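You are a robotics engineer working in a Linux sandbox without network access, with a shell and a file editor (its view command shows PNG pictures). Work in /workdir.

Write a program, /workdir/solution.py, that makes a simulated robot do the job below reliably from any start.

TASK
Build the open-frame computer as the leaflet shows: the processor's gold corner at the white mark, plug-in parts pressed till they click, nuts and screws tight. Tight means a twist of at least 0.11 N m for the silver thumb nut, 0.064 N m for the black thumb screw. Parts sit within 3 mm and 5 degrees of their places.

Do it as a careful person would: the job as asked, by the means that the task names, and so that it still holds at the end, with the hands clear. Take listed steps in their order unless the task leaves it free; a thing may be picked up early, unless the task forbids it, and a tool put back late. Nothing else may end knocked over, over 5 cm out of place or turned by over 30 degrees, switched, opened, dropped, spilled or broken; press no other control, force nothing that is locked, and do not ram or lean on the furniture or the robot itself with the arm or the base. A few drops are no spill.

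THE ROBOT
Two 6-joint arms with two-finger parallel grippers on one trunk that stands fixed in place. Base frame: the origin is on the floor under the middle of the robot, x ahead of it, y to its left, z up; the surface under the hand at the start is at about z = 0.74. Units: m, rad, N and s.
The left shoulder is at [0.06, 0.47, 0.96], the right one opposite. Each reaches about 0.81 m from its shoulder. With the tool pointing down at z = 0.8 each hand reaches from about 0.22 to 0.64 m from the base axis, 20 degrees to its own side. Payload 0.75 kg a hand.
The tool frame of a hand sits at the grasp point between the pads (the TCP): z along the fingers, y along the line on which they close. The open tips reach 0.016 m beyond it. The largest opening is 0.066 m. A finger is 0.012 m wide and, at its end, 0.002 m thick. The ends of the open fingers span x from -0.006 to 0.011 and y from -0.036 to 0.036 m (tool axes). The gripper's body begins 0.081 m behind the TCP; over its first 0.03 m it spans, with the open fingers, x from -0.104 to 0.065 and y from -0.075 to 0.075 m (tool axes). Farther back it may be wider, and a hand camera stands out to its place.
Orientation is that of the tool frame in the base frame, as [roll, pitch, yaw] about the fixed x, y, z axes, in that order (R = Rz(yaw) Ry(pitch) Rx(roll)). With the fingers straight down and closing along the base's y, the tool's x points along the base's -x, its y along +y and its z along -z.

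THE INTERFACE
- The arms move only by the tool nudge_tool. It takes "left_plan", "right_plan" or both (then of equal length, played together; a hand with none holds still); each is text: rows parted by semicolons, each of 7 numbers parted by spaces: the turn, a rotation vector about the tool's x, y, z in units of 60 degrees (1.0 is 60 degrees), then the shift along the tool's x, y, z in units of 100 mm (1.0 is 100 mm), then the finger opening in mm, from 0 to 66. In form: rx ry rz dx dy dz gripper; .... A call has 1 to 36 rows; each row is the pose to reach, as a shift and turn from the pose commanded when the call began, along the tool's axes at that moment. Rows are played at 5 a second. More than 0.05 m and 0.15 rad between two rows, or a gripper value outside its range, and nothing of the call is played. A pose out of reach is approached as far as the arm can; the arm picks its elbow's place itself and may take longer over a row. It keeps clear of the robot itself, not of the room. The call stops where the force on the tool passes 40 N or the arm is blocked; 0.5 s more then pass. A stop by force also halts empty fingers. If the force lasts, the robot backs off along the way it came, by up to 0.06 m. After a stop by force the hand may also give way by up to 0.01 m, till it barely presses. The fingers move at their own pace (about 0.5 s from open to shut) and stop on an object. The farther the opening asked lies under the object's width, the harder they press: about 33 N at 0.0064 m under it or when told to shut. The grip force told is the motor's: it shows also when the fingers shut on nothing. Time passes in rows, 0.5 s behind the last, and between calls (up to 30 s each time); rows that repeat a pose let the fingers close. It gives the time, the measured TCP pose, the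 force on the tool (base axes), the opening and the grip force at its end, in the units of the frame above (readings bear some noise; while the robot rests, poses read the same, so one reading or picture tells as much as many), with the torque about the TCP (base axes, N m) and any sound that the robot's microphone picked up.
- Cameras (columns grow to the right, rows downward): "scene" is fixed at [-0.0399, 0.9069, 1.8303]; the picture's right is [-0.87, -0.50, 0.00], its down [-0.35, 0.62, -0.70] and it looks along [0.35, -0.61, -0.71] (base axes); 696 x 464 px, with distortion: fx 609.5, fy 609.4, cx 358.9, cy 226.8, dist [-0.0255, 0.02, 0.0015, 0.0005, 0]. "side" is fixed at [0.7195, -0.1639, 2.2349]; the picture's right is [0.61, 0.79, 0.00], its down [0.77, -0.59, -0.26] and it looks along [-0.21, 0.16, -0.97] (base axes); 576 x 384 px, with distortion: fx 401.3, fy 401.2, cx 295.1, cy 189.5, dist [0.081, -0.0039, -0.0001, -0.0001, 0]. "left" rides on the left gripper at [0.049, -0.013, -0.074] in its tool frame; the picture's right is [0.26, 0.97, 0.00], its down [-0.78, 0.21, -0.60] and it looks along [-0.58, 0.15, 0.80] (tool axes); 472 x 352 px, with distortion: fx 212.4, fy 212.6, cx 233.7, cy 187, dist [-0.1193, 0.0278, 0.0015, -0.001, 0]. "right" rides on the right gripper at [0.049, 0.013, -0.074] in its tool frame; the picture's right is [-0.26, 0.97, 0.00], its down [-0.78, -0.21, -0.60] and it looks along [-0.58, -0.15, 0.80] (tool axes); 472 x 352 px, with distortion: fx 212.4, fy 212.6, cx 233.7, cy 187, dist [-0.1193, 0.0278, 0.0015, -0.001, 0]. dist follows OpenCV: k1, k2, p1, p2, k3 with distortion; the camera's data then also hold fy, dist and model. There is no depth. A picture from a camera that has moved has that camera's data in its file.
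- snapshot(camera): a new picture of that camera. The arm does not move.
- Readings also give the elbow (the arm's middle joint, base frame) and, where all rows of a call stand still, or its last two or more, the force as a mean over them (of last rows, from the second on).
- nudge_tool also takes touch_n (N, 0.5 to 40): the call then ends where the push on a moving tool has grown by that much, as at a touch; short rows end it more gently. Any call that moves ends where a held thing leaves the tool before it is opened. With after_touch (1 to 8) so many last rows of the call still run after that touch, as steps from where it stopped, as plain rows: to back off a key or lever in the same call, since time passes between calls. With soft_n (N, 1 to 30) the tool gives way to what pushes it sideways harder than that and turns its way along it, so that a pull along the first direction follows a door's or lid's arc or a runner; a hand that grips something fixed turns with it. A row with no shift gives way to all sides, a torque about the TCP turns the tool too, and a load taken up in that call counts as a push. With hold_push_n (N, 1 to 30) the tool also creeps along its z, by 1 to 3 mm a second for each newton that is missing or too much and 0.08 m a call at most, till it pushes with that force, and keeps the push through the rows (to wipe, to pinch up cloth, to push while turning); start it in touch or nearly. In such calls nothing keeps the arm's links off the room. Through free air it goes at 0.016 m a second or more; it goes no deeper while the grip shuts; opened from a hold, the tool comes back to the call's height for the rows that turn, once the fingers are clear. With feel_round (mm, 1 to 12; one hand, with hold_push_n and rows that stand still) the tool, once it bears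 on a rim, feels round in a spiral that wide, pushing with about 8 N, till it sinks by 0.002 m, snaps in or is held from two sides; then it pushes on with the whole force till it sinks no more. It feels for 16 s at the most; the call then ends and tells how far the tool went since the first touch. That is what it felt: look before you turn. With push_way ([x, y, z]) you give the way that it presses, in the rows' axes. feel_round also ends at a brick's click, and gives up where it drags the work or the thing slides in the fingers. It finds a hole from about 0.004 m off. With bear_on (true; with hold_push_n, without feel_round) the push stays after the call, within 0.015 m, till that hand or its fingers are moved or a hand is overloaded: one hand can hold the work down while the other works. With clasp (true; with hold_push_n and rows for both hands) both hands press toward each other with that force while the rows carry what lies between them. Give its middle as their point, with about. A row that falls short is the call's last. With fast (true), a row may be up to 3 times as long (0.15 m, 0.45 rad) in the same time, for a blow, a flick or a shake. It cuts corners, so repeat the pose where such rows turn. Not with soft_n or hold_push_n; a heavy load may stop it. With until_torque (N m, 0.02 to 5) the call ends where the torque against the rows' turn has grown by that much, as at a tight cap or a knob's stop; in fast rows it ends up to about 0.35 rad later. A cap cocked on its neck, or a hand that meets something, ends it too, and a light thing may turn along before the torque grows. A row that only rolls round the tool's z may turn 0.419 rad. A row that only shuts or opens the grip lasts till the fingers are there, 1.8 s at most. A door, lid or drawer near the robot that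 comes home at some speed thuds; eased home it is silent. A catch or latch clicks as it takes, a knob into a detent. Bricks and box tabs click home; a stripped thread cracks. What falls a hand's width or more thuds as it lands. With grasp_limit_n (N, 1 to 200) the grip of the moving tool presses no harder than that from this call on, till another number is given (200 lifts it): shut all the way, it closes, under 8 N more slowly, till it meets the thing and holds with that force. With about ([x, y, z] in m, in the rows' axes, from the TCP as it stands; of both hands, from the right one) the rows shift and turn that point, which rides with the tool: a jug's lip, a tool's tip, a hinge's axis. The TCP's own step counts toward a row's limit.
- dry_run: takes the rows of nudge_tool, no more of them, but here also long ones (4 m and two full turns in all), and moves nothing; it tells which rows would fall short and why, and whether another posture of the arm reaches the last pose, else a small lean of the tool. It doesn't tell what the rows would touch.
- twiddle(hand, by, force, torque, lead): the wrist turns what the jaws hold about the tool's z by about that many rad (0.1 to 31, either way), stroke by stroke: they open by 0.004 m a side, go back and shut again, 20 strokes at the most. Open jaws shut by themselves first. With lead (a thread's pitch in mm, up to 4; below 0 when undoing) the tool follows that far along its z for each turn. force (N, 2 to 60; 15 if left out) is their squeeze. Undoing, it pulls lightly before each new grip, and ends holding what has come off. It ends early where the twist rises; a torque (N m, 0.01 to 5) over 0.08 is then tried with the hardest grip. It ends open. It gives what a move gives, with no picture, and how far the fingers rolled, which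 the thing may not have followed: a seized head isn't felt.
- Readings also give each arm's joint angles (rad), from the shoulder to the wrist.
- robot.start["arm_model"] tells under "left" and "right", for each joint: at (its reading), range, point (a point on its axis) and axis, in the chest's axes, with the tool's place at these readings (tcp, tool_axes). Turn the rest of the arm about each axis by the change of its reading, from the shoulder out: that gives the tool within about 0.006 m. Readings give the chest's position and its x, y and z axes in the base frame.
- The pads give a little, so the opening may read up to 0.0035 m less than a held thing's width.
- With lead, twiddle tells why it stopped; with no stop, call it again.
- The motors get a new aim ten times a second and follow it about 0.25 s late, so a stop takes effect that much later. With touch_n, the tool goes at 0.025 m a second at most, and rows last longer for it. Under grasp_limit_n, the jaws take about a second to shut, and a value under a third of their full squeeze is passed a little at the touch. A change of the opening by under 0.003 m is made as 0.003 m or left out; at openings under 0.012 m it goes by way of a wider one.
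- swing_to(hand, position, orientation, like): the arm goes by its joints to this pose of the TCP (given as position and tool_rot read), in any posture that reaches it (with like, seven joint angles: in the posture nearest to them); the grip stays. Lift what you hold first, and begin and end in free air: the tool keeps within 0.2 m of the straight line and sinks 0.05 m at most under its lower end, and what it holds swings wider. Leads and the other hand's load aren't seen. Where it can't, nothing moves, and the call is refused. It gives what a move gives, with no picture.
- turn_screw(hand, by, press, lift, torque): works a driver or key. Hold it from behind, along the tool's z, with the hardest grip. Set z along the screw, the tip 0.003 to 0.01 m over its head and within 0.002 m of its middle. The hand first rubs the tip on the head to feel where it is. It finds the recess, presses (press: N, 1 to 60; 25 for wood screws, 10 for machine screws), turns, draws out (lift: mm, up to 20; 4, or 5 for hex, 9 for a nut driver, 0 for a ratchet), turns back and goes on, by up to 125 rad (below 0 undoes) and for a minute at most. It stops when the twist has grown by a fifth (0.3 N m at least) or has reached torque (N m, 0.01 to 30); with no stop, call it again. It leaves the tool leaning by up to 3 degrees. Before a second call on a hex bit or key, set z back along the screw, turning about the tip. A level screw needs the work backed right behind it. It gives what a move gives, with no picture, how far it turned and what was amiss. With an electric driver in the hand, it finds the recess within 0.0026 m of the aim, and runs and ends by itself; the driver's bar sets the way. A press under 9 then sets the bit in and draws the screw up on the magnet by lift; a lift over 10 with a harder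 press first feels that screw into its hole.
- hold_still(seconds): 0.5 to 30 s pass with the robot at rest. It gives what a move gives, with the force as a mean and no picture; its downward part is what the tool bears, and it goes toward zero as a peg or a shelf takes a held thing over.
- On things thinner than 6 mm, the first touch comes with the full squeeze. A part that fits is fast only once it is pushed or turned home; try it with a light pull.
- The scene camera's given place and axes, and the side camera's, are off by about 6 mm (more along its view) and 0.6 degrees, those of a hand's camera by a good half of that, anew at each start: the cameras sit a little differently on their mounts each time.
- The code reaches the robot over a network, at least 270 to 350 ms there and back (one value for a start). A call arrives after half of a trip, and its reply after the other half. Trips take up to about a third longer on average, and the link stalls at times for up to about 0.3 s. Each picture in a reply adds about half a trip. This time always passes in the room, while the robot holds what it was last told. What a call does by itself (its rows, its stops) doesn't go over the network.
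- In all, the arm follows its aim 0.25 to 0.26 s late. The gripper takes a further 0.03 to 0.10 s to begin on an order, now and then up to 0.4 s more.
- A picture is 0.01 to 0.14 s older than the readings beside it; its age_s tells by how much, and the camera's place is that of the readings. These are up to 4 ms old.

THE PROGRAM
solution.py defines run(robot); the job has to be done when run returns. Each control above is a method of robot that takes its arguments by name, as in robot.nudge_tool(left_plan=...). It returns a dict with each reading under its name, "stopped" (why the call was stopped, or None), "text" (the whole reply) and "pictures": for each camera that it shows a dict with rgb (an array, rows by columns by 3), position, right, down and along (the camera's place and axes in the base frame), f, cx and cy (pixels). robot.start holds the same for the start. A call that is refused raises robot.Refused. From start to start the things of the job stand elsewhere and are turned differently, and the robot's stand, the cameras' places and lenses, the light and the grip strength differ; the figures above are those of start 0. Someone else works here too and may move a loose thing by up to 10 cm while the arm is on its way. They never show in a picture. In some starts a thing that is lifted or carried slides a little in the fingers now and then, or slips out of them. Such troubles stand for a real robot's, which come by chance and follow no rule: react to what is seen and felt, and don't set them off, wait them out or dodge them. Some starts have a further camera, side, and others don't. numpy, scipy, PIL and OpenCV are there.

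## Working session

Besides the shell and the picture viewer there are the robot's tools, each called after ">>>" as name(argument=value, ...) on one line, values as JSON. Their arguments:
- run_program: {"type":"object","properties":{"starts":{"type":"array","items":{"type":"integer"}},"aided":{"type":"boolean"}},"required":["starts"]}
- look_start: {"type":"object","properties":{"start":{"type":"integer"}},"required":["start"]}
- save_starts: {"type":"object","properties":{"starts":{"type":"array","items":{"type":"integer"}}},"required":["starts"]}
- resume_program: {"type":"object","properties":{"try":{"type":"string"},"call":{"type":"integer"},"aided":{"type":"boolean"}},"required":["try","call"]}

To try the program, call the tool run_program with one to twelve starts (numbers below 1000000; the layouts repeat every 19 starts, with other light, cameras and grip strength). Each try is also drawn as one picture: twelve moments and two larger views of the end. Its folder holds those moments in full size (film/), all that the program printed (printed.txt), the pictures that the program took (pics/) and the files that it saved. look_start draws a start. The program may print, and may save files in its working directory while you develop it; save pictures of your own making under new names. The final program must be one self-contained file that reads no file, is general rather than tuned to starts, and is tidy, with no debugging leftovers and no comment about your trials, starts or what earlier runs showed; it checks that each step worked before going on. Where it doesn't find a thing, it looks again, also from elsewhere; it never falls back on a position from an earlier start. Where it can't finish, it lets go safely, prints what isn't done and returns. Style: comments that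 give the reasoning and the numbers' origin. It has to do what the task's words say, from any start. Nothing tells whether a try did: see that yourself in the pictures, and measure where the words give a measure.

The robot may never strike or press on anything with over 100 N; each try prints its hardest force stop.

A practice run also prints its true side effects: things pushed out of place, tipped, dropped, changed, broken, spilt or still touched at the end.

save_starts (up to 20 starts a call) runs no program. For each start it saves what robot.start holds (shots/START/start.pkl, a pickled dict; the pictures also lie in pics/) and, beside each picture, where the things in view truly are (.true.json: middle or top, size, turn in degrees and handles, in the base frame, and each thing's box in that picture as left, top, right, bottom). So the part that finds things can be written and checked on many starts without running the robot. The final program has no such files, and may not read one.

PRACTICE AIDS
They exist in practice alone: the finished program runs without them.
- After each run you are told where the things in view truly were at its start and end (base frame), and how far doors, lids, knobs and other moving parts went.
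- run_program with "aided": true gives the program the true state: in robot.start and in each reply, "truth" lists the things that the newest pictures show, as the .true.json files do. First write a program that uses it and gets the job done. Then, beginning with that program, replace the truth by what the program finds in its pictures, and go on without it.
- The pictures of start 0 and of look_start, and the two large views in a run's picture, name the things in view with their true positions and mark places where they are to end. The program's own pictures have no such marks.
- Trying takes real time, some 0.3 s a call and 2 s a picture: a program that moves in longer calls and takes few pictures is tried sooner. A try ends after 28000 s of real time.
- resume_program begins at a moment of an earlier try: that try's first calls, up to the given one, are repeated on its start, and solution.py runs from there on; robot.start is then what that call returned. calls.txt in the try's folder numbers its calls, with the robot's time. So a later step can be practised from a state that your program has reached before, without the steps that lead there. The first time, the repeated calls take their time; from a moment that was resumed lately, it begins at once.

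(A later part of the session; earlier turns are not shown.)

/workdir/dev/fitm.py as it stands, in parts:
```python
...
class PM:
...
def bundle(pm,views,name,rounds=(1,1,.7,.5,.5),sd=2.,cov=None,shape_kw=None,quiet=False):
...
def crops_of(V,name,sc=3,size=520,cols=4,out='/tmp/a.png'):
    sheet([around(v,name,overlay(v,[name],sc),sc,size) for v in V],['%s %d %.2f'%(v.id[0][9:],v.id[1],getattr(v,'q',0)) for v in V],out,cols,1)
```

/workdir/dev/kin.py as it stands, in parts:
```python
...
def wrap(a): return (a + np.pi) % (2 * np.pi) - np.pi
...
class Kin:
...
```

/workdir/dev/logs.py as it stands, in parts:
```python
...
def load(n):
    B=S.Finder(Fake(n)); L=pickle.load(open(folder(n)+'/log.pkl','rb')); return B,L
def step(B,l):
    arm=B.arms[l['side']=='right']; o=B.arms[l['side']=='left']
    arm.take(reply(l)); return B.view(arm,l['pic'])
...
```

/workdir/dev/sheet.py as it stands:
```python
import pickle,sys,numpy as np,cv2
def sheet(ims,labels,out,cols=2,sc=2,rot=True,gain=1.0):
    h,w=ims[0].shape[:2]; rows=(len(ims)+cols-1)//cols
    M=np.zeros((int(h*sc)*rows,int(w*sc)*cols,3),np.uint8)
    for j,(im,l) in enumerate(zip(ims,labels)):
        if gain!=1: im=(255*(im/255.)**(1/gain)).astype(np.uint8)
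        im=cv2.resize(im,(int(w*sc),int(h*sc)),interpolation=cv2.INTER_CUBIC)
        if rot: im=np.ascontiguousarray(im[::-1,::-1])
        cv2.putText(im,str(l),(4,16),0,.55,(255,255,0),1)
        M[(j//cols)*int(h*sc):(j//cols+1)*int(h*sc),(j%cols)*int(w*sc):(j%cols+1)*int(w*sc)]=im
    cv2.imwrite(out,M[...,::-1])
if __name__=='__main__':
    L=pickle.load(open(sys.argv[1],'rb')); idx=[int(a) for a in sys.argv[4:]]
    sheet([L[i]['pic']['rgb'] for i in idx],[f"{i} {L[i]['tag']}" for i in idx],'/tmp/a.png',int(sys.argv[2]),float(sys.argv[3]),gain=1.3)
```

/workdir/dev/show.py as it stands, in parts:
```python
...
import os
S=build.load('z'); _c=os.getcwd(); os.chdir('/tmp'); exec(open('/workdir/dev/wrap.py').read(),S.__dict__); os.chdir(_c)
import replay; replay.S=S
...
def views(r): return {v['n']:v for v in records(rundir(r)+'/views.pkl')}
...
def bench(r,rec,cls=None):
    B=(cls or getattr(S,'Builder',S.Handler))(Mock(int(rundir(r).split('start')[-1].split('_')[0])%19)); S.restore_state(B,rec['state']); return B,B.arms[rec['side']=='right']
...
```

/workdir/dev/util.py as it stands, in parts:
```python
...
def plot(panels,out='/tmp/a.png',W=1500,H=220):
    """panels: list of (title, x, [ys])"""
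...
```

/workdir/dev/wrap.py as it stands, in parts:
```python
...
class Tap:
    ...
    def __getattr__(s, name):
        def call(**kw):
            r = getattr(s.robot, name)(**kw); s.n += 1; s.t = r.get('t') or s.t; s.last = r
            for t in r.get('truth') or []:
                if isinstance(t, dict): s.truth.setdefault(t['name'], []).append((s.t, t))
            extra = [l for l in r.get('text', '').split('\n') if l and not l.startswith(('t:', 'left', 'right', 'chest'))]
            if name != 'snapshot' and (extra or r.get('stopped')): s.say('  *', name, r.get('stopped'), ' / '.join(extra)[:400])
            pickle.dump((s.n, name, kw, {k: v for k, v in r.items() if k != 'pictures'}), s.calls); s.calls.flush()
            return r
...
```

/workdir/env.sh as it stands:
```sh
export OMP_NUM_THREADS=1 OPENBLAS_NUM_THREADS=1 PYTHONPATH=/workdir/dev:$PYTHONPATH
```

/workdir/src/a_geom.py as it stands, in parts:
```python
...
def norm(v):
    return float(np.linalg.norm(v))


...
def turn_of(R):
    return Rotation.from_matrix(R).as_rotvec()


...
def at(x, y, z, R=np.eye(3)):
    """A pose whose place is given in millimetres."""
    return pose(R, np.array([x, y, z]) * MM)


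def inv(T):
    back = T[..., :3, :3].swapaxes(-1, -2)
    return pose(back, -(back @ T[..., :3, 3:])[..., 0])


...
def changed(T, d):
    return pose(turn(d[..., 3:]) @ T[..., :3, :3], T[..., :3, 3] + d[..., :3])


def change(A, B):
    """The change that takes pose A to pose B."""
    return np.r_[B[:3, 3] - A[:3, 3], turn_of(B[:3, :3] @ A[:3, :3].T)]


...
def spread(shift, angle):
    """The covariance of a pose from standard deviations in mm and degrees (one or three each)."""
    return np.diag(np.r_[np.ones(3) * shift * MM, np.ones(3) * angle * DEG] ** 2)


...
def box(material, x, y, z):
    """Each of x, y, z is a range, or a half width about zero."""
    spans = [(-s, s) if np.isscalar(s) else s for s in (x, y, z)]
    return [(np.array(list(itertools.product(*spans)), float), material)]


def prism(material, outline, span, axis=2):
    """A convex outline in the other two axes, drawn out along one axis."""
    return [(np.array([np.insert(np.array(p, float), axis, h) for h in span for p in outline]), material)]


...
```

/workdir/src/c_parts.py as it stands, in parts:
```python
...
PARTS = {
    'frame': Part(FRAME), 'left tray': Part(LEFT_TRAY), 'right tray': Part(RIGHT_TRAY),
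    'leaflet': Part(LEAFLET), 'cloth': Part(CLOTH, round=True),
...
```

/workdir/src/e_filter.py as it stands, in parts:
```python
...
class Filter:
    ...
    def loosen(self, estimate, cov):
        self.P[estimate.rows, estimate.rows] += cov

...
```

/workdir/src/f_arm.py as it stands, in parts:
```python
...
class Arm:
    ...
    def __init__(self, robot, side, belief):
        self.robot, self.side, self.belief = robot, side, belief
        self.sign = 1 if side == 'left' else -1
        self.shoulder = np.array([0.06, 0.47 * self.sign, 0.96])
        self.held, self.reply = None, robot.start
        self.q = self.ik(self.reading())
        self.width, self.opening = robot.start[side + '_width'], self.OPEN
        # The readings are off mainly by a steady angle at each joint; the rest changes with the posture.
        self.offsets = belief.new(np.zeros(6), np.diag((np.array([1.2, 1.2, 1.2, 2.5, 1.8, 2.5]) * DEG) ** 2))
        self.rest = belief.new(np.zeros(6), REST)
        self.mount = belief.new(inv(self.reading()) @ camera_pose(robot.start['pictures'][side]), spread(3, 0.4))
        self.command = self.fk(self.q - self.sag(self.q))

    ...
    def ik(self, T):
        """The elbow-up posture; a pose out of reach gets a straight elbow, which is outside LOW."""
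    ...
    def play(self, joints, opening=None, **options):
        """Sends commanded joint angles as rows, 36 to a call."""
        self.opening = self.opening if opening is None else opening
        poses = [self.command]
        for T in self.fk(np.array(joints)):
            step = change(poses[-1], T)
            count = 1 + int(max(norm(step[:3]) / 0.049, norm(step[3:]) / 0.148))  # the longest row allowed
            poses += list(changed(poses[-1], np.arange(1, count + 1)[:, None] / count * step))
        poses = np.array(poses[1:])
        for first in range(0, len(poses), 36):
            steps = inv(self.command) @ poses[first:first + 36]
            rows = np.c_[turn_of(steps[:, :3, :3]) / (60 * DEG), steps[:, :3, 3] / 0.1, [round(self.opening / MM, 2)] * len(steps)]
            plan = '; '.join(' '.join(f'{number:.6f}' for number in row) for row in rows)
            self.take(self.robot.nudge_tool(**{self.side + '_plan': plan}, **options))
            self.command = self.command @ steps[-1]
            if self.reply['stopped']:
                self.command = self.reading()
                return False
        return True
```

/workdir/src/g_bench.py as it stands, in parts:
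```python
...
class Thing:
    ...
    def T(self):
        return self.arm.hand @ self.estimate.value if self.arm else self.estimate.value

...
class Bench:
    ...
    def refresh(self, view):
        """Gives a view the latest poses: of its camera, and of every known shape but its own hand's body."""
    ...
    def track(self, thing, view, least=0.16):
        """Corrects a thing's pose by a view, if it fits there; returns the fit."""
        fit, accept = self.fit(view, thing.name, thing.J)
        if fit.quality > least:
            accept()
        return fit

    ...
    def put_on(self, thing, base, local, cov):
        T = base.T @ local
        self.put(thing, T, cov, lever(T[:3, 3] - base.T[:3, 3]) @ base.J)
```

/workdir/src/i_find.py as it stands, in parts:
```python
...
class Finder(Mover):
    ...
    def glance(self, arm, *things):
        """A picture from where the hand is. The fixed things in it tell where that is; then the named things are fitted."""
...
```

```bash
cd /workdir; grep -v "seek" runs/014_start10/log.txt | cut -c1-200 | grep -v "^  File\|~~\|^$" | head -190
```

```text
79 339 MARK surveyed
79 339 LEG processor left 2.28 0.06 [-0.003 0.023 -1] [-0.007 1 0.023]
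82 349 before 0.516
84 353 fits [[0.5 160.9]]
84 353 settle [-0.544 -0.988 0.735] [-0.991 0.127 -0.158]
86 356 fits [[0.6 166.8]]
86 356 settle [0.405 -0.472 0.386] [-0.37 -0.189 0.107]
87 359 shut 0.036 0.04
89 361 lifted 0.036 0.559 [-0.7 0.9 -0.2 -0.2 -1 -1]
91 366 over [-2.2 -2.2 31.3 0.2 -0 -0.9] [-7.2 12.1 0] 36
93 369 fits [[0.5 113.7]]
93 369 settle [2.1 1.5 -5.1] [-0.09 -0.159 0.461]
95 372 fits [[0.5 113.8]]
95 372 settle [-0.76 0.238 -0.316] [0.049 -0.1 -0.126]
96 376 settle [-0.1 -1 3.3] [-0.218 -0.292 -0.17]
97 378 settle [-1.4 -0.3 2.5] [-0.059 0.057 -0.115]
99 380 fits [[0.5 131.3]]
99 380 settle [-0.2 -1.7 4.6] [-0.157 -0.463 -0.211]
99 380 hover [0.1 1.7 5.2 0.2 0.5 0.2] [-3.1 4 -1.9] 36
100 384 down [3 -2.1 4.2 -0.5 -0.4 0.1] [-2.9 6.5 0.4] 36
101 390 spiral [2.3 -3.5 3.9 -0.3 -0.2 -0] [-3.6 5.3 2.4] 36
102 390 seen [2.5 -3.4 4 -0 -0.1 -0.1] [-3.6 5.3 2.4] 36
104 393 fits [[0.5 142.9]]
104 393 settle [0.7 -1.9 5.5] [-0.664 -0.464 0.078]
106 396 fits [[0.5 114.3]]
106 396 settle [-1.1 1.2 -0.1] [0.174 0.132 0.024]
107 400 settle [-0.66 0.256 -0.738] [0.064 0.128 -0.034]
107 400 hover [0.7 -0.3 10.5 -0.1 -0.1 0] [4.1 -5.5 -1.5] 36
108 402 down [2.1 -3.2 6.7 -1 -0.7 -0] [4.2 -5.4 1.3] 36
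109 409 spiral [2.1 -5.6 4.6 -0.6 -0.6 -0.3] [-2.7 3.7 0.1] 36
110 409 seen [2.2 -5.4 4.5 -0.5 -0.5 -0.3] [-2.7 3.7 0.1] 36
112 412 fits [[0.5 120.5]]
112 412 settle [0.544 0.074 -0.882] [0.033 -0.079 0.188]
112 412 hover [-0.6 -0.1 10.7 -0 0.1 -0.2] [-1.5 2.9 -1.6] 36
113 416 down [1.2 -1.7 4.9 -0.6 -0.3 0.1] [0.7 -2.1 -0.2] 36
114 422 spiral [1.1 -3.5 4.4 -0.3 -0.4 -0.2] [-6.1 10.8 0.8] 36
115 422 seen [1.2 -3.6 4.5 -0.3 -0.3 -0.2] [-6.1 10.8 0.8] 36
116 425 slid [0.8 -2.7 3.4 -0.4 -0.4 0] [5.2 -6.5 -1.1] 36
117 428 push 3 [0.3 -2.2 3.1 -0.3 -0.2 0.2] [3.4 -7.2 4.6] 36
118 430 push 6 [0.3 -2 2.2 -0.3 -0.3 -0.1] [2.3 -3.1 8.9] 36
119 430 seen [0.2 -2.1 2.4 -0.3 -0.3 -0.1] [2.3 -3.1 8.9] 36
120 433 relaxed [0.2 -4 3.5 -0.7 -0.4 -0.1] [0.6 -2 -0.7] 36
123 437 after 0.57 [-0.1 -3.7 3.5 1.5 0.9 -0.2] [-5.5 8.2 12.4] 47.9
125 443 inspect [-0.1 -4.2 2.6 0.6 -0.4 0.2] [5.4 2.1 14.7] 65.3
126 448   * nudge_tool stopped in row 19 (left hand): the force on the tool passed its limit at 50 N (the readings are from after the stop); the commanded pose is now the measured one stops so far: 1,
127 452   * nudge_tool None stops so far: 1, the hardest at 50 N
128 452 inspect [0.1 -4.3 2.4 0.3 -0.5 0.2] [3.5 -4.5 0.4] 66
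129 454   * nudge_tool None stops so far: 1, the hardest at 50 N
129 454 MARK processor
129 454 LEG socket frame right 2.09 0.064 [-0.067 -0.284 -0.957] [0.03 -0.959 0.282]
130 459   * nudge_tool None stops so far: 1, the hardest at 50 N
131 464   * nudge_tool None stops so far: 1, the hardest at 50 N
132 464 before 0.401
133 470   * nudge_tool None stops so far: 1, the hardest at 50 N
134 470 fits [[0.5 138.5]]
134 470 settle [19.9 97.9 -178.6] [-0.959 0.05 -0.416]
135 477   * nudge_tool None stops so far: 1, the hardest at 50 N
135 477 settle [19.9 98.4 -178.1] [-0.846 0.004 -0.569]
136 483   * nudge_tool None stops so far: 1, the hardest at 50 N
137 483 fits [[0.4 141.5]]
137 483 settle [18.1 90.8 -200.8] [-0.909 -0.408 -0.965]
138 490   * nudge_tool None stops so far: 1, the hardest at 50 N
138 490 B[:3, :3] @ A[:3, :3].T)]
    return Rotation.from_matrix(R).as_rotvec()
ValueError: Non-positive determinant (left-handed or null coordinate frame) in rotation matrix 0: [[ 1.51475892e-105 -1.87771571e-105 -4.62137780e-104]
 [-1.96577378e-105  2.43679991e-105  5.99737906e-104]
 [-4.48405335e-104  5.55849346e-104  1.36803979e-102]].
139 491   * nudge_tool None stops so far: 1, the hardest at 50 N
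139 491 MARK socket frame
139 491 Traceback (most recent call last):
    try: install(B, name, force)
    leg, = B.legs(th, th.T, goals, B.arms); arm = leg.arm; local = inv(fr.T) @ leg.goal
    ^^^^
ValueError: not enough values to unpack (expected 1, got 0)
140 495   * nudge_tool None stops so far: 1, the hardest at 50 N
140 495 MARK nut 1
140 495 Traceback (most recent call last):
    try: install(B, name, force)
    leg, = B.legs(th, th.T, goals, B.arms); arm = leg.arm; local = inv(fr.T) @ leg.goal
    ^^^^
ValueError: not enough values to unpack (expected 1, got 0)
141 497   * nudge_tool None stops so far: 1, the hardest at 50 N
141 497 MARK nut 2
141 497 LEG heat shield left 1.55 0.042 [-0.006 0.259 -0.966] [0.001 0.966 0.259]
142 502   * nudge_tool None stops so far: 1, the hardest at 50 N
143 502 before 0.417
144 506   * nudge_tool None stops so far: 1, the hardest at 50 N
145 506 fits [[0.4 238.3]]
145 506 settle [-8 5.3 -7.4] [1.2 0.7 1.5]
146 509   * nudge_tool None stops so far: 1, the hardest at 50 N
147 509 fits [[0.6 380.2]]
147 509 settle [-0.523 -0.96 -0.53] [0.289 -0.257 0.137]
148 512   * nudge_tool None stops so far: 1, the hardest at 50 N
149 512 fits [[0.4 375.2]]
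149 512 settle [-0.373 0.388 -0.48] [0.234 0.626 0.325]
150 515   * nudge_tool None stops so far: 1, the hardest at 50 N
150 515 shut 0.0211 0.022
151 517   * nudge_tool None stops so far: 1, the hardest at 50 N
152 517 lifted 0.0211 0.576 [0.6 0 0.9 -0.6 1 -0.7]
153 526   * nudge_tool None stops so far: 1, the hardest at 50 N
154 526 over [2.3 -1.6 31.3 -0.8 0.2 0] [3.3 -2.1 -1.1] 21.1
155 530   * nudge_tool None stops so far: 1, the hardest at 50 N
156 530 fits [[0.4 227.6]]
156 530 settle [-3.8 0.8 -5] [0.642 -0.236 -0.178]
157 533   * nudge_tool None stops so far: 1, the hardest at 50 N
158 533 fits [[0.4 230.2]]
158 533 settle [0.5 -0.9 3.7] [-0.332 -0.908 0.064]
159 536   * nudge_tool None stops so far: 1, the hardest at 50 N
159 536 settle [0.5 -2.4 5.7] [-0.505 -0.533 -0.132]
160 539   * nudge_tool None stops so far: 1, the hardest at 50 N
160 539 settle [0.3 -1.6 3.6] [-0.23 -0.304 -0.067]
161 541   * nudge_tool None stops so far: 1, the hardest at 50 N
161 541 settle [0.2 -2.1 1.1] [-0.241 -0.186 0.009]
161 541 hover [-0.3 2.1 9.3 0.2 0.2 -0] [-1.3 3.8 -2.2] 21.1
162 544   * nudge_tool None stops so far: 1, the hardest at 50 N
162 544 down [2 -1.5 4.6 -0.5 -0.4 -0.1] [3.1 -2.3 2.4] 21.1
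163 550   * nudge_tool None stops so far: 1, the hardest at 50 N
163 550 spiral [0.4 -0.9 3.8 0.1 -0.1 -0] [2.5 -2 3.7] 21.1
164 550 seen [0.1 -0.8 3.9 -0.1 0.4 -0.1] [2.5 -2 3.7] 21.1
165 553   * nudge_tool None stops so far: 1, the hardest at 50 N
166 553 fits [[0.3 229.6]]
166 553 settle [-0.6 -0.9 2.6] [0.027 -0.5 -0.072]
167 556   * nudge_tool None stops so far: 1, the hardest at 50 N
167 556 settle [0.9 -1.4 3] [-0.386 -0.014 -0.034]
168 559   * nudge_tool None stops so far: 1, the hardest at 50 N
168 559 settle [1.7 0.8 -0.1] [-0.104 -0.113 0.102]
169 561   * nudge_tool None stops so far: 1, the hardest at 50 N
170 561 fits [[0.4 226.6]]
170 561 settle [1.9 0.8 -0.9] [-0.106 -0.439 0.233]
171 564   * nudge_tool None stops so far: 1, the hardest at 50 N
171 564 settle [-0.5 1.9 -1.5] [0.16 0.231 0.127]
171 564 hover [0.6 -1.9 11.9 -0.2 -0.2 -0.1] [2.5 -1.8 -3] 21.1
172 567   * nudge_tool None stops so far: 1, the hardest at 50 N
172 567 down [0.5 -2.4 8.5 -0.5 -0.4 -0.1] [-3.6 5.7 2.5] 21.1
173 574   * nudge_tool None stops so far: 1, the hardest at 50 N
173 574 spiral [0.5 -5.6 6.8 -0.7 -0.4 -0.5] [0 -1.3 0.5] 21.1
174 574 seen [0.4 -5.6 6.6 -0.8 -0.1 -0.6] [0 -1.3 0.5] 21.1
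175 577   * nudge_tool None stops so far: 1, the hardest at 50 N
176 577 fits [[0.4 228.5]]
176 577 settle [0.336 0.504 0.596] [0.149 -0.235 0.156]
177 580   * nudge_tool None stops so far: 1, the hardest at 50 N
177 580 settle [-0.1 0.4 -1.9] [-0.025 -0.118 -0.069]
177 580 hover [0.1 -0.4 12.3 0 0.1 0.1] [1.8 -1.1 -2.5] 21.1
178 583   * nudge_tool None stops so far: 1, the hardest at 50 N
178 583 down [0.7 -2.1 7 -0.7 -0.4 -0.2] [-4.2 6.3 0.4] 21.1
179 590   * nudge_tool None stops so far: 1, the hardest at 50 N
179 590 spiral [1.5 -3 6.7 -0.3 -0.5 -0.2] [-6.1 7.7 1.2] 21.1
180 590 seen [1.4 -3 6.8 -0.4 -0.1 -0.2] [-6.1 7.7 1.2] 21.1
181 593   * nudge_tool None stops so far: 1, the hardest at 50 N
181 593 slid [1.1 -1.8 5.5 -0.3 -0.5 -0.1] [-1.6 2.9 -1.3] 21.1
182 595   * nudge_tool None stops so far: 1, the hardest at 50 N
182 595 push 4 [-1.2 -0.3 4.8 0.2 0.3 0.1] [-0.6 1.1 3.5] 21.1
183 597   * nudge_tool None stops so far: 1, the hardest at 50 N
183 597 push 10 [-1 0.2 3.4 1.5 1 0.1] [4.6 -6 7.3] 21.1
184 599   * nudge_tool None stops so far: 1, the hardest at 50 N
184 599 push 16 [-0.9 0.2 3.8 3.2 2.2 0.1] [6.5 -7.8 6.1] 21.1
185 601   * nudge_tool None stops so far: 1, the hardest at 50 N
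185 601 push 22 [-1 0.6 3.8 4.4 3.1 0.1] [0.9 -1.1 5.8] 21.1
186 604   * nudge_tool None stops so far: 1, the hardest at 50 N
186 604 push 28 [-1 0.6 3.6 4.4 3.1 0] [7.2 -8.7 2.8] 21.1
187 604 seen [-1 0.3 3.3 4.1 3.6 -0.1] [7.2 -8.7 2.8] 21.1
188 607   * nudge_tool None stops so far: 1, the hardest at 50 N
188 607 relaxed [-0.9 0.4 3.2 4.1 3.7 -0.1] [-1.5 1.5 5] 21.1
188 607 B[:3, :3] @ A[:3, :3].T)]
    return Rotation.from_matrix(R).as_rotvec()
ValueError: Non-positive determinant (left-handed or null coordinate frame) in rotation matrix 0: [[-3.32463513e-108 -4.57054940e-108  2.41887179e-110]
 [ 6.49881112e-108  8.93426116e-108 -4.72832787e-110]
 [ 1.88303656e-108  2.58873593e-108 -1.37024645e-110]].
```

```bash
cd /workdir; . ./env.sh; cat dev/e3.py dev/e4.py dev/e5.py; ls runs/00[6-9]*; cat dev/util.py | head -40
```

```text
def run(robot):
    R = Arm(robot, 'right'); L = Arm(robot, 'left')
    c = np.array([.36, -.08, 1.05])
    R.go(pose(DOWN, c - [0, .1, .0]))
    # left camera looks along -y at the right hand
    Rl = rz(-90) @ ry(-45) @ DOWN
    L.go(pose(DOWN, [.36, .25, 1.1]))
    L.go(pose(Rl, [.36, .08, 1.09]))
    for yaw in (0, 45, 90, 135, 90, 0, -45, -90):
        for g in ((66, 0) if yaw in (0, 90) else (66,)):
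            R.go(pose(rz(yaw) @ DOWN, c - [0, .04, 0.03]), g, hold=3)
            L.snap('hand'); LOG[-1]['other'] = R.T.copy(); LOG[-1]['ow'] = g
    save_log()
def run(robot):
    out=[]
    for side in ('right','left'):
        a=Arm(robot,side); sg=a.k.sg
        def go(T,tag,**kw):
            o=a.go(T,verbose=False,**kw); out.append(dict(side=side,tag=tag,cmd=T.copy(),T=a.T.copy(),F=o[side+'_contact_force'],M=o[side+'_wrist_torque'],t=o['t'],q=o[side+'_joint angles'],text=extra(o)))
        def still(s,tag):
            o=robot.hold_still(seconds=s); a.take(o); out.append(dict(side=side,tag=tag,cmd=a.cmd.copy(),T=a.T.copy(),F=o[side+'_contact_force'],M=o[side+'_wrist_torque'],t=o['t'],q=o[side+'_joint angles'],text=extra(o)))
        home=a.T.copy()
        T0=pose(DOWN,[.36,-.06*sg,.92])
        go(T0,'arrive'); still(1,'still'); still(5,'still'); go(T0,'rep',hold=5)
        for ax in range(3):
            for d in (1,2,3,4,6,8,10,8,6,4,2,0,-2,-4,-6,-4,-2,0):
                T=T0.copy(); T[ax,3]+=d/1000; go(T,'ax%d'%ax)
        rng=np.random.default_rng(0)
        for k in range(25):
            T=pose(rz(rng.uniform(-60,60))@rx(rng.uniform(-25,25))@ry(rng.uniform(-25,25))@DOWN,[rng.uniform(.28,.52),sg*rng.uniform(-.4,-.08),rng.uniform(.9,1.)])
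            if a.k.margin(T)<.1: continue
            go(T,'rand'); still(1,'still')
            for j in range(3):
                T=T.copy(); T[:3,3]+=rng.normal(size=3)*.004; go(T,'small')
        go(pose(DOWN,[.33,-.3*sg,1.02]),'home')
    pickle.dump(out,open('ctl.pkl','wb'))
def run(robot):
    out=[]; side='right'; k=Kin(side)
    T=read_pose(robot.start,side); st={'cmd':pose(DOWN,T[:3,3]+[.0015,.0015,.009])}
    def rec(o,tag,**kw): out.append(dict(side=side,tag=tag,cmd=st['cmd'].copy(),T=read_pose(o,side),F=o[side+'_contact_force'],M=o[side+'_wrist_torque'],t=o['t'],q=o[side+'_joint angles'],text=extra(o),**kw)); return out[-1]['T']
    def rows(Ts,tag,**kw):
        R=[]
        for T in Ts:
            D=inv(st['cmd'])@T; R.append('%.6f %.6f %.6f %.6f %.6f %.6f 66'%(*(logR(D[:3,:3])/(np.pi/3)),*(D[:3,3]*10)))
        o=robot.nudge_tool(right_plan=';'.join(R)); st['cmd']=Ts[-1].copy(); return rec(o,tag,**kw)
    def goq(q,tag,n=1):
        q0=k.ik(st['cmd']); return rows([k.fk(q0+(q-q0)*(i+1)/n) for i in range(n)],tag)
    Q=k.ik(pose(DOWN,[.36,-.06,.92]))
    goq(Q,'arrive',5)
    for i in range(15): rec(robot.hold_still(seconds=.5),'still')
    Q2=k.ik(pose(DOWN,[.36,-.06,.97])); goq(Q2,'arrive',3)
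    for i in range(15): rec(robot.hold_still(seconds=.5),'still')
    goq(Q,'arrive',3)
    for i in range(5): rec(robot.hold_still(seconds=3),'still')
    for j in range(6):
        for d in list(range(0,36,3))+list(range(36,-36,-3))+list(range(-36,1,3)):
            goq(Q+np.eye(6)[j]*d*.001,'ramp%d'%j)
    rng=np.random.default_rng(0); A=np.array([8,18,-18,-10,10,-10])*.001
    for amp,n,hold in ((1.6,8,1),(2.5,12,1),(1.3,8,2),(1.5,16,2)):
        for i in range(12):
            q=Q+rng.normal(size=6)*.01
            rows([k.fk(q+A*amp*(1-m/n)*(-1)**m) for m in range(n+1) for h in range(hold)],'dith%g_%d_%d'%(amp,n,hold))
    pickle.dump(out,open('ctl.pkl','wb'))
runs/006_start13:
calls.txt
film
film.png
log.pkl
pics
printed.txt
solution.py

runs/007_start10:
calls.txt
ctl.pkl
film
film.png
pics
printed.txt
solution.py

runs/007_start13:
calls.txt
ctl.pkl
film
film.png
pics
printed.txt
solution.py

runs/008_start10:
calls.txt
film
film.png
pics
printed.txt
solution.py

runs/009_start10:
calls.txt
ctl.pkl
film
film.png
pics
printed.txt
solution.py
import sys,pickle,numpy as np,cv2
sys.path.insert(0,'/workdir/dev')
from kin import *
from sheet import sheet
np.set_printoptions(precision=3,suppress=True,linewidth=170)
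def cam_pose(p): return pose(Rot.from_matrix(np.c_[p['right'], p['down'], p['along']]).as_matrix(), p['position'])
def proj(pic,Tc,P):
    X=(np.asarray(P,float)-Tc[:3,3])@Tc[:3,:3]
    z=np.maximum(X[...,2],1e-6); x=X[...,0]/z;y=X[...,1]/z
    k1,k2,p1,p2,k3=pic['dist']; r2=np.minimum(x*x+y*y,4); d=1+k1*r2+k2*r2*r2
    return np.stack([pic['f']*(x*d+2*p1*x*y+p2*(r2+2*x*x))+pic['cx'],pic['fy']*(y*d+p1*(r2+2*y*y)+2*p2*x*y)+pic['cy']],-1)
def ortho(pic,Tc,O,U,V,ur,vr,sc,grid=10,gam=1.3):
    """plane through O (m); U to the right, V up; ranges in mm; sc px/mm"""
    u=np.arange(ur[0],ur[1],1/sc); v=np.arange(vr[1],vr[0],-1/sc)
    P=np.array(O)+(u[None,:,None]*np.array(U)+v[:,None,None]*np.array(V))/1000
    m=proj(pic,Tc,P).astype(np.float32)
    im=cv2.remap(pic['rgb'],m[...,0],m[...,1],cv2.INTER_CUBIC)
    im=(255*(im/255.)**(1/gam)).astype(np.uint8)
    for a in range(int(np.ceil(ur[0]/grid)*grid),int(ur[1]),grid):
        for b in range(int(np.ceil(vr[0]/grid)*grid),int(vr[1]),grid):
            x=int((a-ur[0])*sc);y=int((vr[1]-b)*sc); cv2.circle(im,(x,y),1,(255,0,255) if (a%(5*grid) or b%(5*grid)) else (0,255,255),-1)
        if a%(2*grid)==0: cv2.putText(im,str(a),(int((a-ur[0])*sc)-10,12),0,.4,(255,255,0),1)
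    for b in range(int(np.ceil(vr[0]/grid)*grid),int(vr[1]),grid):
        if b%(2*grid)==0: cv2.putText(im,str(b),(0,int((vr[1]-b)*sc)+4),0,.4,(255,255,0),1)
    return im
def save(im,n='/tmp/a.png'): cv2.imwrite(n,im[...,::-1])
def plot(panels,out='/tmp/a.png',W=1500,H=220):
    """panels: list of (title, x, [ys])"""
    M=np.full((H*len(panels),W,3),255,np.uint8); C=[(200,0,0),(0,0,220),(0,150,0),(200,120,0),(150,0,150),(0,150,150)]
    for i,(t,x,ys) in enumerate(panels):
        x=np.array(x,float); lo=min(np.nanmin(y) for y in ys); hi=max(np.nanmax(y) for y in ys)+1e-9
        X=lambda a:int(50+(a-x.min())/(np.ptp(x)+1e-9)*(W-60)); Y=lambda b:int(i*H+H-12-(b-lo)/(hi-lo)*(H-30))
        st=10**np.floor(np.log10((hi-lo)/2)); st*=2 if (hi-lo)/st>10 else 1
        for g in np.arange(np.ceil(lo/st)*st,hi,st): cv2.line(M,(50,Y(g)),(W,Y(g)),(225,225,225)); cv2.putText(M,'%g'%round(g,4),(0,Y(g)+4),0,.4,(0,0,0))
        for y,c in zip(ys,C):
            P=np.array([(X(a),Y(b)) for a,b in zip(x,y) if np.isfinite(b)],np.int32); cv2.polylines(M,[P],False,c,1,cv2.LINE_AA)
            for p in P: cv2.circle(M,tuple(map(int,p)),2,c,-1)
        cv2.putText(M,t,(60,i*H+14),0,.5,(0,0,0))
    save(M,out)
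```

```bash
cd /workdir; . ./env.sh; cat > /tmp/d4.py <<'E'
from util import *
o=pickle.load(open('runs/009_start10/ctl.pkl','rb')); k=Kin('right'); P=[]
for j in (0,1,2,4):
    r=[x for x in o if x['tag']=='ramp%d'%j]; c=np.array([k.ik(x['cmd']) for x in r])*1e3; q=np.array([k.ik(x['T']) for x in r])*1e3
    P.append(('joint %d'%j,np.arange(len(r)),[c[:,j]-c[0,j],q[:,j]-c[0,j]]))
r=[x for x in o if x['tag']=='still']; q=np.array([k.ik(x['T'])-k.ik(x['cmd']) for x in r])*1e3; P.append(('still',np.arange(len(r)),[q[:,1],q[:,2]]))
plot(P,W=1100,H=190)
for t in sorted({x['tag'] for x in o if x['tag'].startswith('dith')}):
    q=np.array([k.ik(x['T'])-k.ik(x['cmd']) for x in o if x['tag']==t])*1e3; print(t,q.mean(0).round(1),q.std(0).round(1), np.diff([x['t'] for x in o if x['tag']==t]).mean())
E
python3 /tmp/d4.py
```

```text
dith1.3_8_2 [ 1.8 18.3 18.1 -2.  -6.9 -2.2] [1.  2.6 3.  1.4 2.7 1.3] 4.4454545454545435
dith1.5_16_2 [ 0.8 16.7 17.7 -1.6 -6.3 -2.3] [0.7 1.5 2.1 1.6 3.5 1.5] 7.654545454545453
dith1.6_8_1 [ 1.3 20.1 18.9 -2.2 -7.2 -2.7] [1.4 2.4 2.7 1.5 2.6 1.3] 2.6636363636363645
dith2.5_12_1 [ 1.1 17.9 17.6 -1.2 -5.9 -2.4] [1.3 1.7 2.9 1.4 2.8 1.4] 3.4545454545454546
```

View /tmp/a.png

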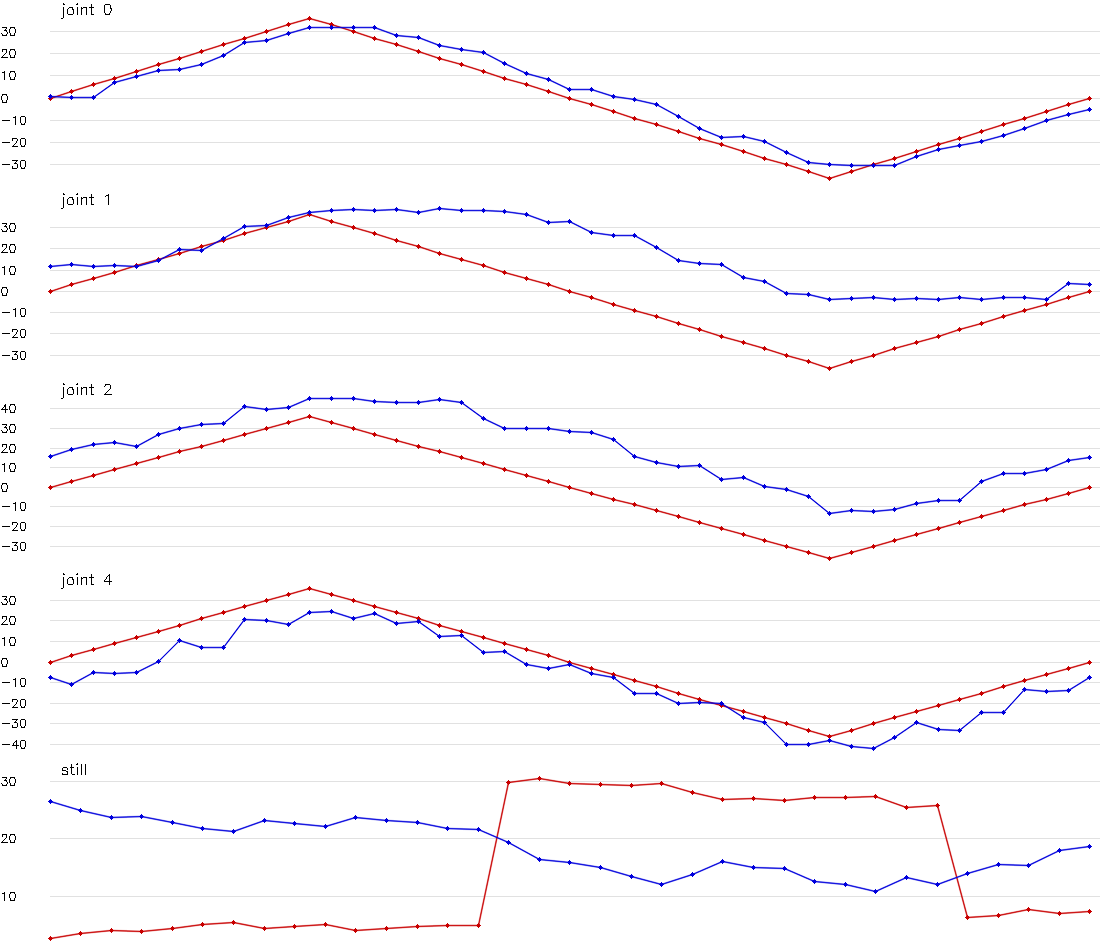

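```bash
cd /workdir; . ./env.sh; cat > /tmp/d4.py <<'E'
from util import *
o=pickle.load(open('runs/009_start10/ctl.pkl','rb')); k=Kin('right'); P=[]
r=[x for x in o if x['tag']=='still'][:15]
for x in r: print(np.array(x['q'])[[0,1,3,4,5,6]]*1e3, (k.ik(x['T'])*1e3).round(1), (x['T'][:3,3]*1e3).round(2), x['F'])
r=[x for x in o if x['tag']=='ramp4'][:14]
for x in r: print(np.array(x['q'])[[0,1,3,4,5,6]]*1e3, (k.ik(x['T'])*1e3).round(1), (x['T'][:3,3]*1e3).round(2), x['F'])
E
python3 /tmp/d4.py
```

```text
[ 935.  581. 1216.    2. 1370.  930.] [ 936.9  581.2 1215.7   -0.1 1371.6  931.1] [357.  -66.  910.9] [-5.9, -10.3, -0.8]
[ 937.  581. 1216.    2. 1370.  930.] [ 937.   581.9 1214.1   -0.  1372.5  931.2] [357.1 -65.8 911. ] [-5.1, -8.7, -1.0]
[ 937.  581. 1216.    2. 1370.  930.] [ 937.2  582.4 1212.9   -0.  1373.2  931.4] [357.1 -65.6 911.1] [-4.8, -8.8, -0.7]
[ 937.  581. 1215.    2. 1370.  930.] [ 936.6  582.3 1213.1    1.2 1371.5  930.6] [357.3 -65.4 911.1] [-5.1, -6.8, 0.0]
[ 937.  581. 1215.    2. 1370.  930.] [ 936.9  582.9 1212.1    1.2 1371.9  930.9] [357.3 -65.2 911.1] [-4.1, -7.4, 0.6]
[ 937.  581. 1215.    2. 1370.  930.] [ 937.1  583.5 1211.     1.2 1372.4  931.1] [357.3 -65.  911.1] [-3.5, -6.2, -0.8]
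[ 937.  583. 1213.    2. 1370.  930.] [ 937.2  583.8 1210.5    1.2 1372.6  931.2] [357.3 -64.9 911.1] [-3.3, -5.7, 0.8]
[ 937.  583. 1213.    2. 1370.  930.] [ 938.3  582.8 1212.5   -0.4 1370.4  932.7] [357.1 -64.8 911. ] [-3.2, -6.0, -0.4]
[ 937.  583. 1213.    2. 1370.  930.] [ 938.4  583.1 1211.9   -0.4 1370.6  932.8] [357.1 -64.7 911. ] [-3.5, -5.3, 0.0]
[ 937.  583. 1213.    2. 1370.  930.] [ 938.5  583.4 1211.4   -0.4 1370.8  932.9] [357.1 -64.6 911. ] [-3.3, -5.4, 0.2]
[ 937.  583. 1213.    2. 1370.  930.] [ 938.2  582.5 1213.     0.8 1368.6  932.3] [357.1 -64.5 911. ] [-2.8, -5.4, -0.4]
[ 937.  583. 1211.    2. 1370.  930.] [ 938.3  582.8 1212.4    0.8 1368.8  932.4] [357.1 -64.4 911. ] [-1.9, -3.4, 0.5]
[ 939.  583. 1211.    2. 1370.  932.] [ 938.4  583.2 1212.1    0.8 1368.7  932.5] [357.1 -64.3 910.9] [-2.8, -4.5, 0.3]
[ 939.  583. 1211.    2. 1370.  932.] [ 938.5  583.3 1211.     0.8 1369.8  932.6] [357.1 -64.2 911.2] [-1.6, -4.0, -0.2]
[ 939.  585. 1211.    2. 1370.  932.] [ 938.8  583.3 1210.9    0.8 1369.9  932.9] [357.  -64.1 911.2] [-1.6, -3.9, 0.5]
[ 941.  592. 1208.   -5. 1367.  937.] [ 940.9  590.9 1208.3   -5.4 1366.5  938.4] [357.7 -63.4 908.1] [2.7, 2.8, 1.6]
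[ 941.  592. 1208.   -5. 1365.  937.] [ 940.8  591.  1209.6   -5.  1363.   938.2] [357.9 -63.1 907.7] [5.1, 7.6, 1.7]
[ 941.  592. 1210.   -2. 1368.  937.] [ 940.4  592.4 1206.8   -2.1 1368.9  937.1] [357.3 -63.3 907.8] [3.3, 5.3, 0.4]
[ 941.  592. 1210.   -2. 1368.  937.] [ 940.4  591.9 1207.7   -2.1 1368.5  937.2] [357.2 -63.4 907.8] [2.8, 4.4, 1.3]
[ 941.  592. 1213.    0. 1368.  937.] [ 940.9  590.2 1214.1   -2.1 1368.8  937.6] [356.  -64.6 906.8] [1.0, 2.1, -0.4]
[ 941.  592. 1213.    2. 1375.  937.] [ 941.2  591.2 1213.7    1.1 1374.2  939. ] [354.8 -65.  906.5] [2.1, 4.1, 0.2]
[ 941.  592. 1213.   -2. 1386.  937.] [ 941.1  590.6 1213.6   -2.5 1384.7  937.5] [354.2 -67.1 906.9] [-0.8, 0.9, 0.0]
[ 941.  592. 1213.   -2. 1382.  937.] [ 941.   590.2 1214.1   -2.4 1381.   937.4] [354.6 -66.6 906.9] [1.5, 2.2, 0.1]
[ 941.  592. 1213.   -2. 1382.  937.] [ 941.   590.2 1214.1   -2.4 1381.   937.4] [354.6 -66.6 906.9] [4.0, 2.6, 0.5]
[ 941.  592. 1213.   -3. 1396.  937.] [ 940.5  591.1 1213.4   -3.9 1394.6  937. ] [353.5 -69.  906.8] [-3.1, -4.1, -1.7]
[ 941.  592. 1213.   -2. 1396.  937.] [ 940.9  590.8 1213.3   -3.3 1394.3  937.3] [353.3 -68.7 907. ] [-2.6, -3.4, -1.9]
[ 941.  592. 1213.   -2. 1393.  937.] [ 940.7  591.3 1211.5   -2.3 1392.5  936.9] [353.7 -68.  907.2] [4.2, 7.2, 0.8]
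[ 941.  592. 1213.    2. 1400.  935.] [ 940.4  589.9 1214.     0.3 1398.2  937.9] [352.4 -69.2 907.3] [-1.1, -1.9, -0.5]
[ 941.  592. 1213.    2. 1400.  935.] [ 940.5  590.1 1213.3    0.3 1398.7  938. ] [352.4 -69.1 907.4] [-1.9, -1.9, -0.2]
```

```bash
cd /workdir; . ./env.sh; python3 - <<'E'
def sub(f,a,b):
    t=open(f).read(); assert a in t,(f,a); open(f,'w').write(t.replace(a,b,1))
sub('src/f_arm.py',"""            step = change(poses[-1], T)
            count = 1 + int(max(norm(step[:3]) / 0.049, norm(step[3:]) / 0.148))  # the longest row allowed
            poses += list(changed(poses[-1], np.arange(1, count + 1)[:, None] / count * step))
""","""            back = change(T, poses[-1])
            count = 1 + int(max(norm(back[:3]) / 0.049, norm(back[3:]) / 0.148))  # the longest row allowed
            poses += list(changed(T, np.arange(count)[::-1, None] / count * back))
""")
sub('src/f_arm.py',"self.command = self.command @ steps[-1]","self.command = poses[first:first + 36][-1]")
sub('dev/wrap.py',"not l.startswith(('t:', 'left', 'right', 'chest'))","not l.startswith(('t:', 'left', 'right', 'chest', 'stops so far'))")
E
cat > dev/tie.py <<'E'
"""refit a part's model and its pose on a base from views in which the base gives the camera's pose"""
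from show import *
import fitm
fitm.S=S
def tied(specs,name,base,local,shape,hide=()):
    out=[]
    for spec in specs.split('+'):
        r,ns=spec.split(':'); V=views(r)
        for n in map(int,ns.split(',')):
            B,arm=bench(r,V[n]); B.robot.snapshot=lambda camera:{'pictures':{camera:V[n]['pic']}}
            th=B.things[name]; 
            if th.arm: th.arm.held=None; th.arm=None
            B.put_on(th,B.things[base],local,S.spread(1,1))
            v=B.glance(arm,*[t for t in B.things.values() if t.arm])
            for k in range(2): B.belief.loosen(arm.rest,S.spread(1,.4)); q=B.track(B.things[base],v).quality
            B.refresh(v); W=S.inv(B.things[base].T)
            v.T=W@v.T; v.scene={k:(s,W@T) for k,(s,T) in v.scene.items() if k!=name and k not in hide}; v.scene['it']=(shape,local); v.T0=local; v.group=r; v.id=(' '*9+r,n); v.bq=q
            out.append(v)
    return out
def report(V):
    for g in sorted({v.group for v in V}):
        v=[v for v in V if v.group==g][0]; T=v.scene['it'][1]; print(g,T[:3,3]*1e3,S.turn_of(T[:3,:3]@v.T0[:3,:3].T)/S.DEG,[round(v.q,2) for v in V if v.group==g])
E
cat > /tmp/d5.py <<'E'
from tie import *
open('dev/m/cpu.txt','w').write("""box('board', 20, 20, (0, ZB)) + prism('metal', [(L, L), (L, -L), (-L, -L), (-L, L - C), (-L + C, L)], (ZB - 0.2, 5)) + prism('gold', [(-G, G), (-G, H), (-H, G)], (0.5, ZB + 0.1))
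#
L, C, ZB, G, H = ~17.0, ~6.5, ~1.6, ~19.8, ~9.0""")
pm=fitm.PM('cpu')
V=tied('12_0:68,72,86,88,90','processor','frame',S.at(0,0,21),pm.shape)
print([round(v.bq,2) for v in V])
fitm.bundle(pm,V,'it',cov=S.spread(np.array([1,1,1]),np.array([.1,.1,1.])),sd=1.5); report(V)
H=tied('12_0:47,49,53+12_1:53,55,57,59,61+14_10:82,84,86','processor','left tray',S.at(-115,55,14),pm.shape)
for k,v in enumerate(H): v.group=v.group+'h%d'%k
fitm.bundle(pm,V+H,'it',cov=S.spread(np.array([2,2,2]),np.array([.5,.5,1.])),sd=1.5); report(V+H)
fitm.crops_of((V+H)[:12],'it',3,370)
E
python3 /tmp/d5.py
```

```text
[np.float64(0.53), np.float64(0.57), np.float64(0.51), np.float64(0.46), np.float64(0.43)]
s 1 q 0.561 dp 0.66 | s 1 q 0.610 dp 0.28 | s 0.7 q 0.620 dp 0.16 | s 0.5 q 0.609 dp 0.12 | s 0.5 q 0.612 dp 0.12 | 
box('board', 20, 20, (0, ZB)) + prism('metal', [(L, L), (L, -L), (-L, -L), (-L, L - C), (-L + C, L)], (ZB - 0.2, 5)) + prism('gold', [(-G, G), (-G, H), (-H, G)], (0.5, ZB + 0.1))
#
L, C, ZB, G, H = 17.1, 6.8, 1.2, 20.5, 9.8
12_0 [ 0.04 -0.28 21.5 ] [-0.   -0.01 -0.2 ] [np.float64(0.5), np.float64(0.66), np.float64(0.61), np.float64(0.63), np.float64(0.66)]
s 1 q 0.545 dp 0.48 | s 1 q 0.578 dp 0.35 | s 0.7 q 0.583 dp 0.23 | s 0.5 q 0.576 dp 0.14 | s 0.5 q 0.568 dp 0.05 | 
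box('board', 20, 20, (0, ZB)) + prism('metal', [(L, L), (L, -L), (-L, -L), (-L, L - C), (-L + C, L)], (ZB - 0.2, 5)) + prism('gold', [(-G, G), (-G, H), (-H, G)], (0.5, ZB + 0.1))
#
L, C, ZB, G, H = 17.1, 6.7, 1.9, 20.0, 10.1
12_0 [ 0.01 -0.31 21.55] [-0.17 -0.48 -0.09] [np.float64(0.47), np.float64(0.63), np.float64(0.59), np.float64(0.6), np.float64(0.6)]
12_0h0 [-115.87   55.52   15.45] [-0.01 -0.06  0.16] [np.float64(0.6)]
12_0h1 [-115.42   56.3    13.76] [-0.04 -0.19 -0.02] [np.float64(0.55)]
12_0h2 [-115.34   56.44   13.87] [-0.16 -0.37  0.05] [np.float64(0.54)]
12_1h3 [-115.65   56.21   14.04] [-0.16  0.   -0.4 ] [np.float64(0.55)]
12_1h4 [-115.55   55.8    14.53] [-0.09  0.07  0.02] [np.float64(0.5)]
12_1h5 [-115.5    55.43   14.46] [-0.08  0.07  0.05] [np.float64(0.52)]
12_1h6 [-115.51   55.56   14.44] [-0.08  0.1   0.15] [np.float64(0.51)]
12_1h7 [-115.43   55.48   14.52] [-0.04  0.11  0.19] [np.float64(0.5)]
14_10h10 [-115.29   55.41   14.51] [-0.    0.01  0.13] [np.float64(0.69)]
14_10h8 [-115.     55.08   15.58] [-0.09 -0.02 -0.47] [np.float64(0.63)]
14_10h9 [-115.33   55.13   14.45] [-0.16 -0.   -0.17] [np.float64(0.6)]
```

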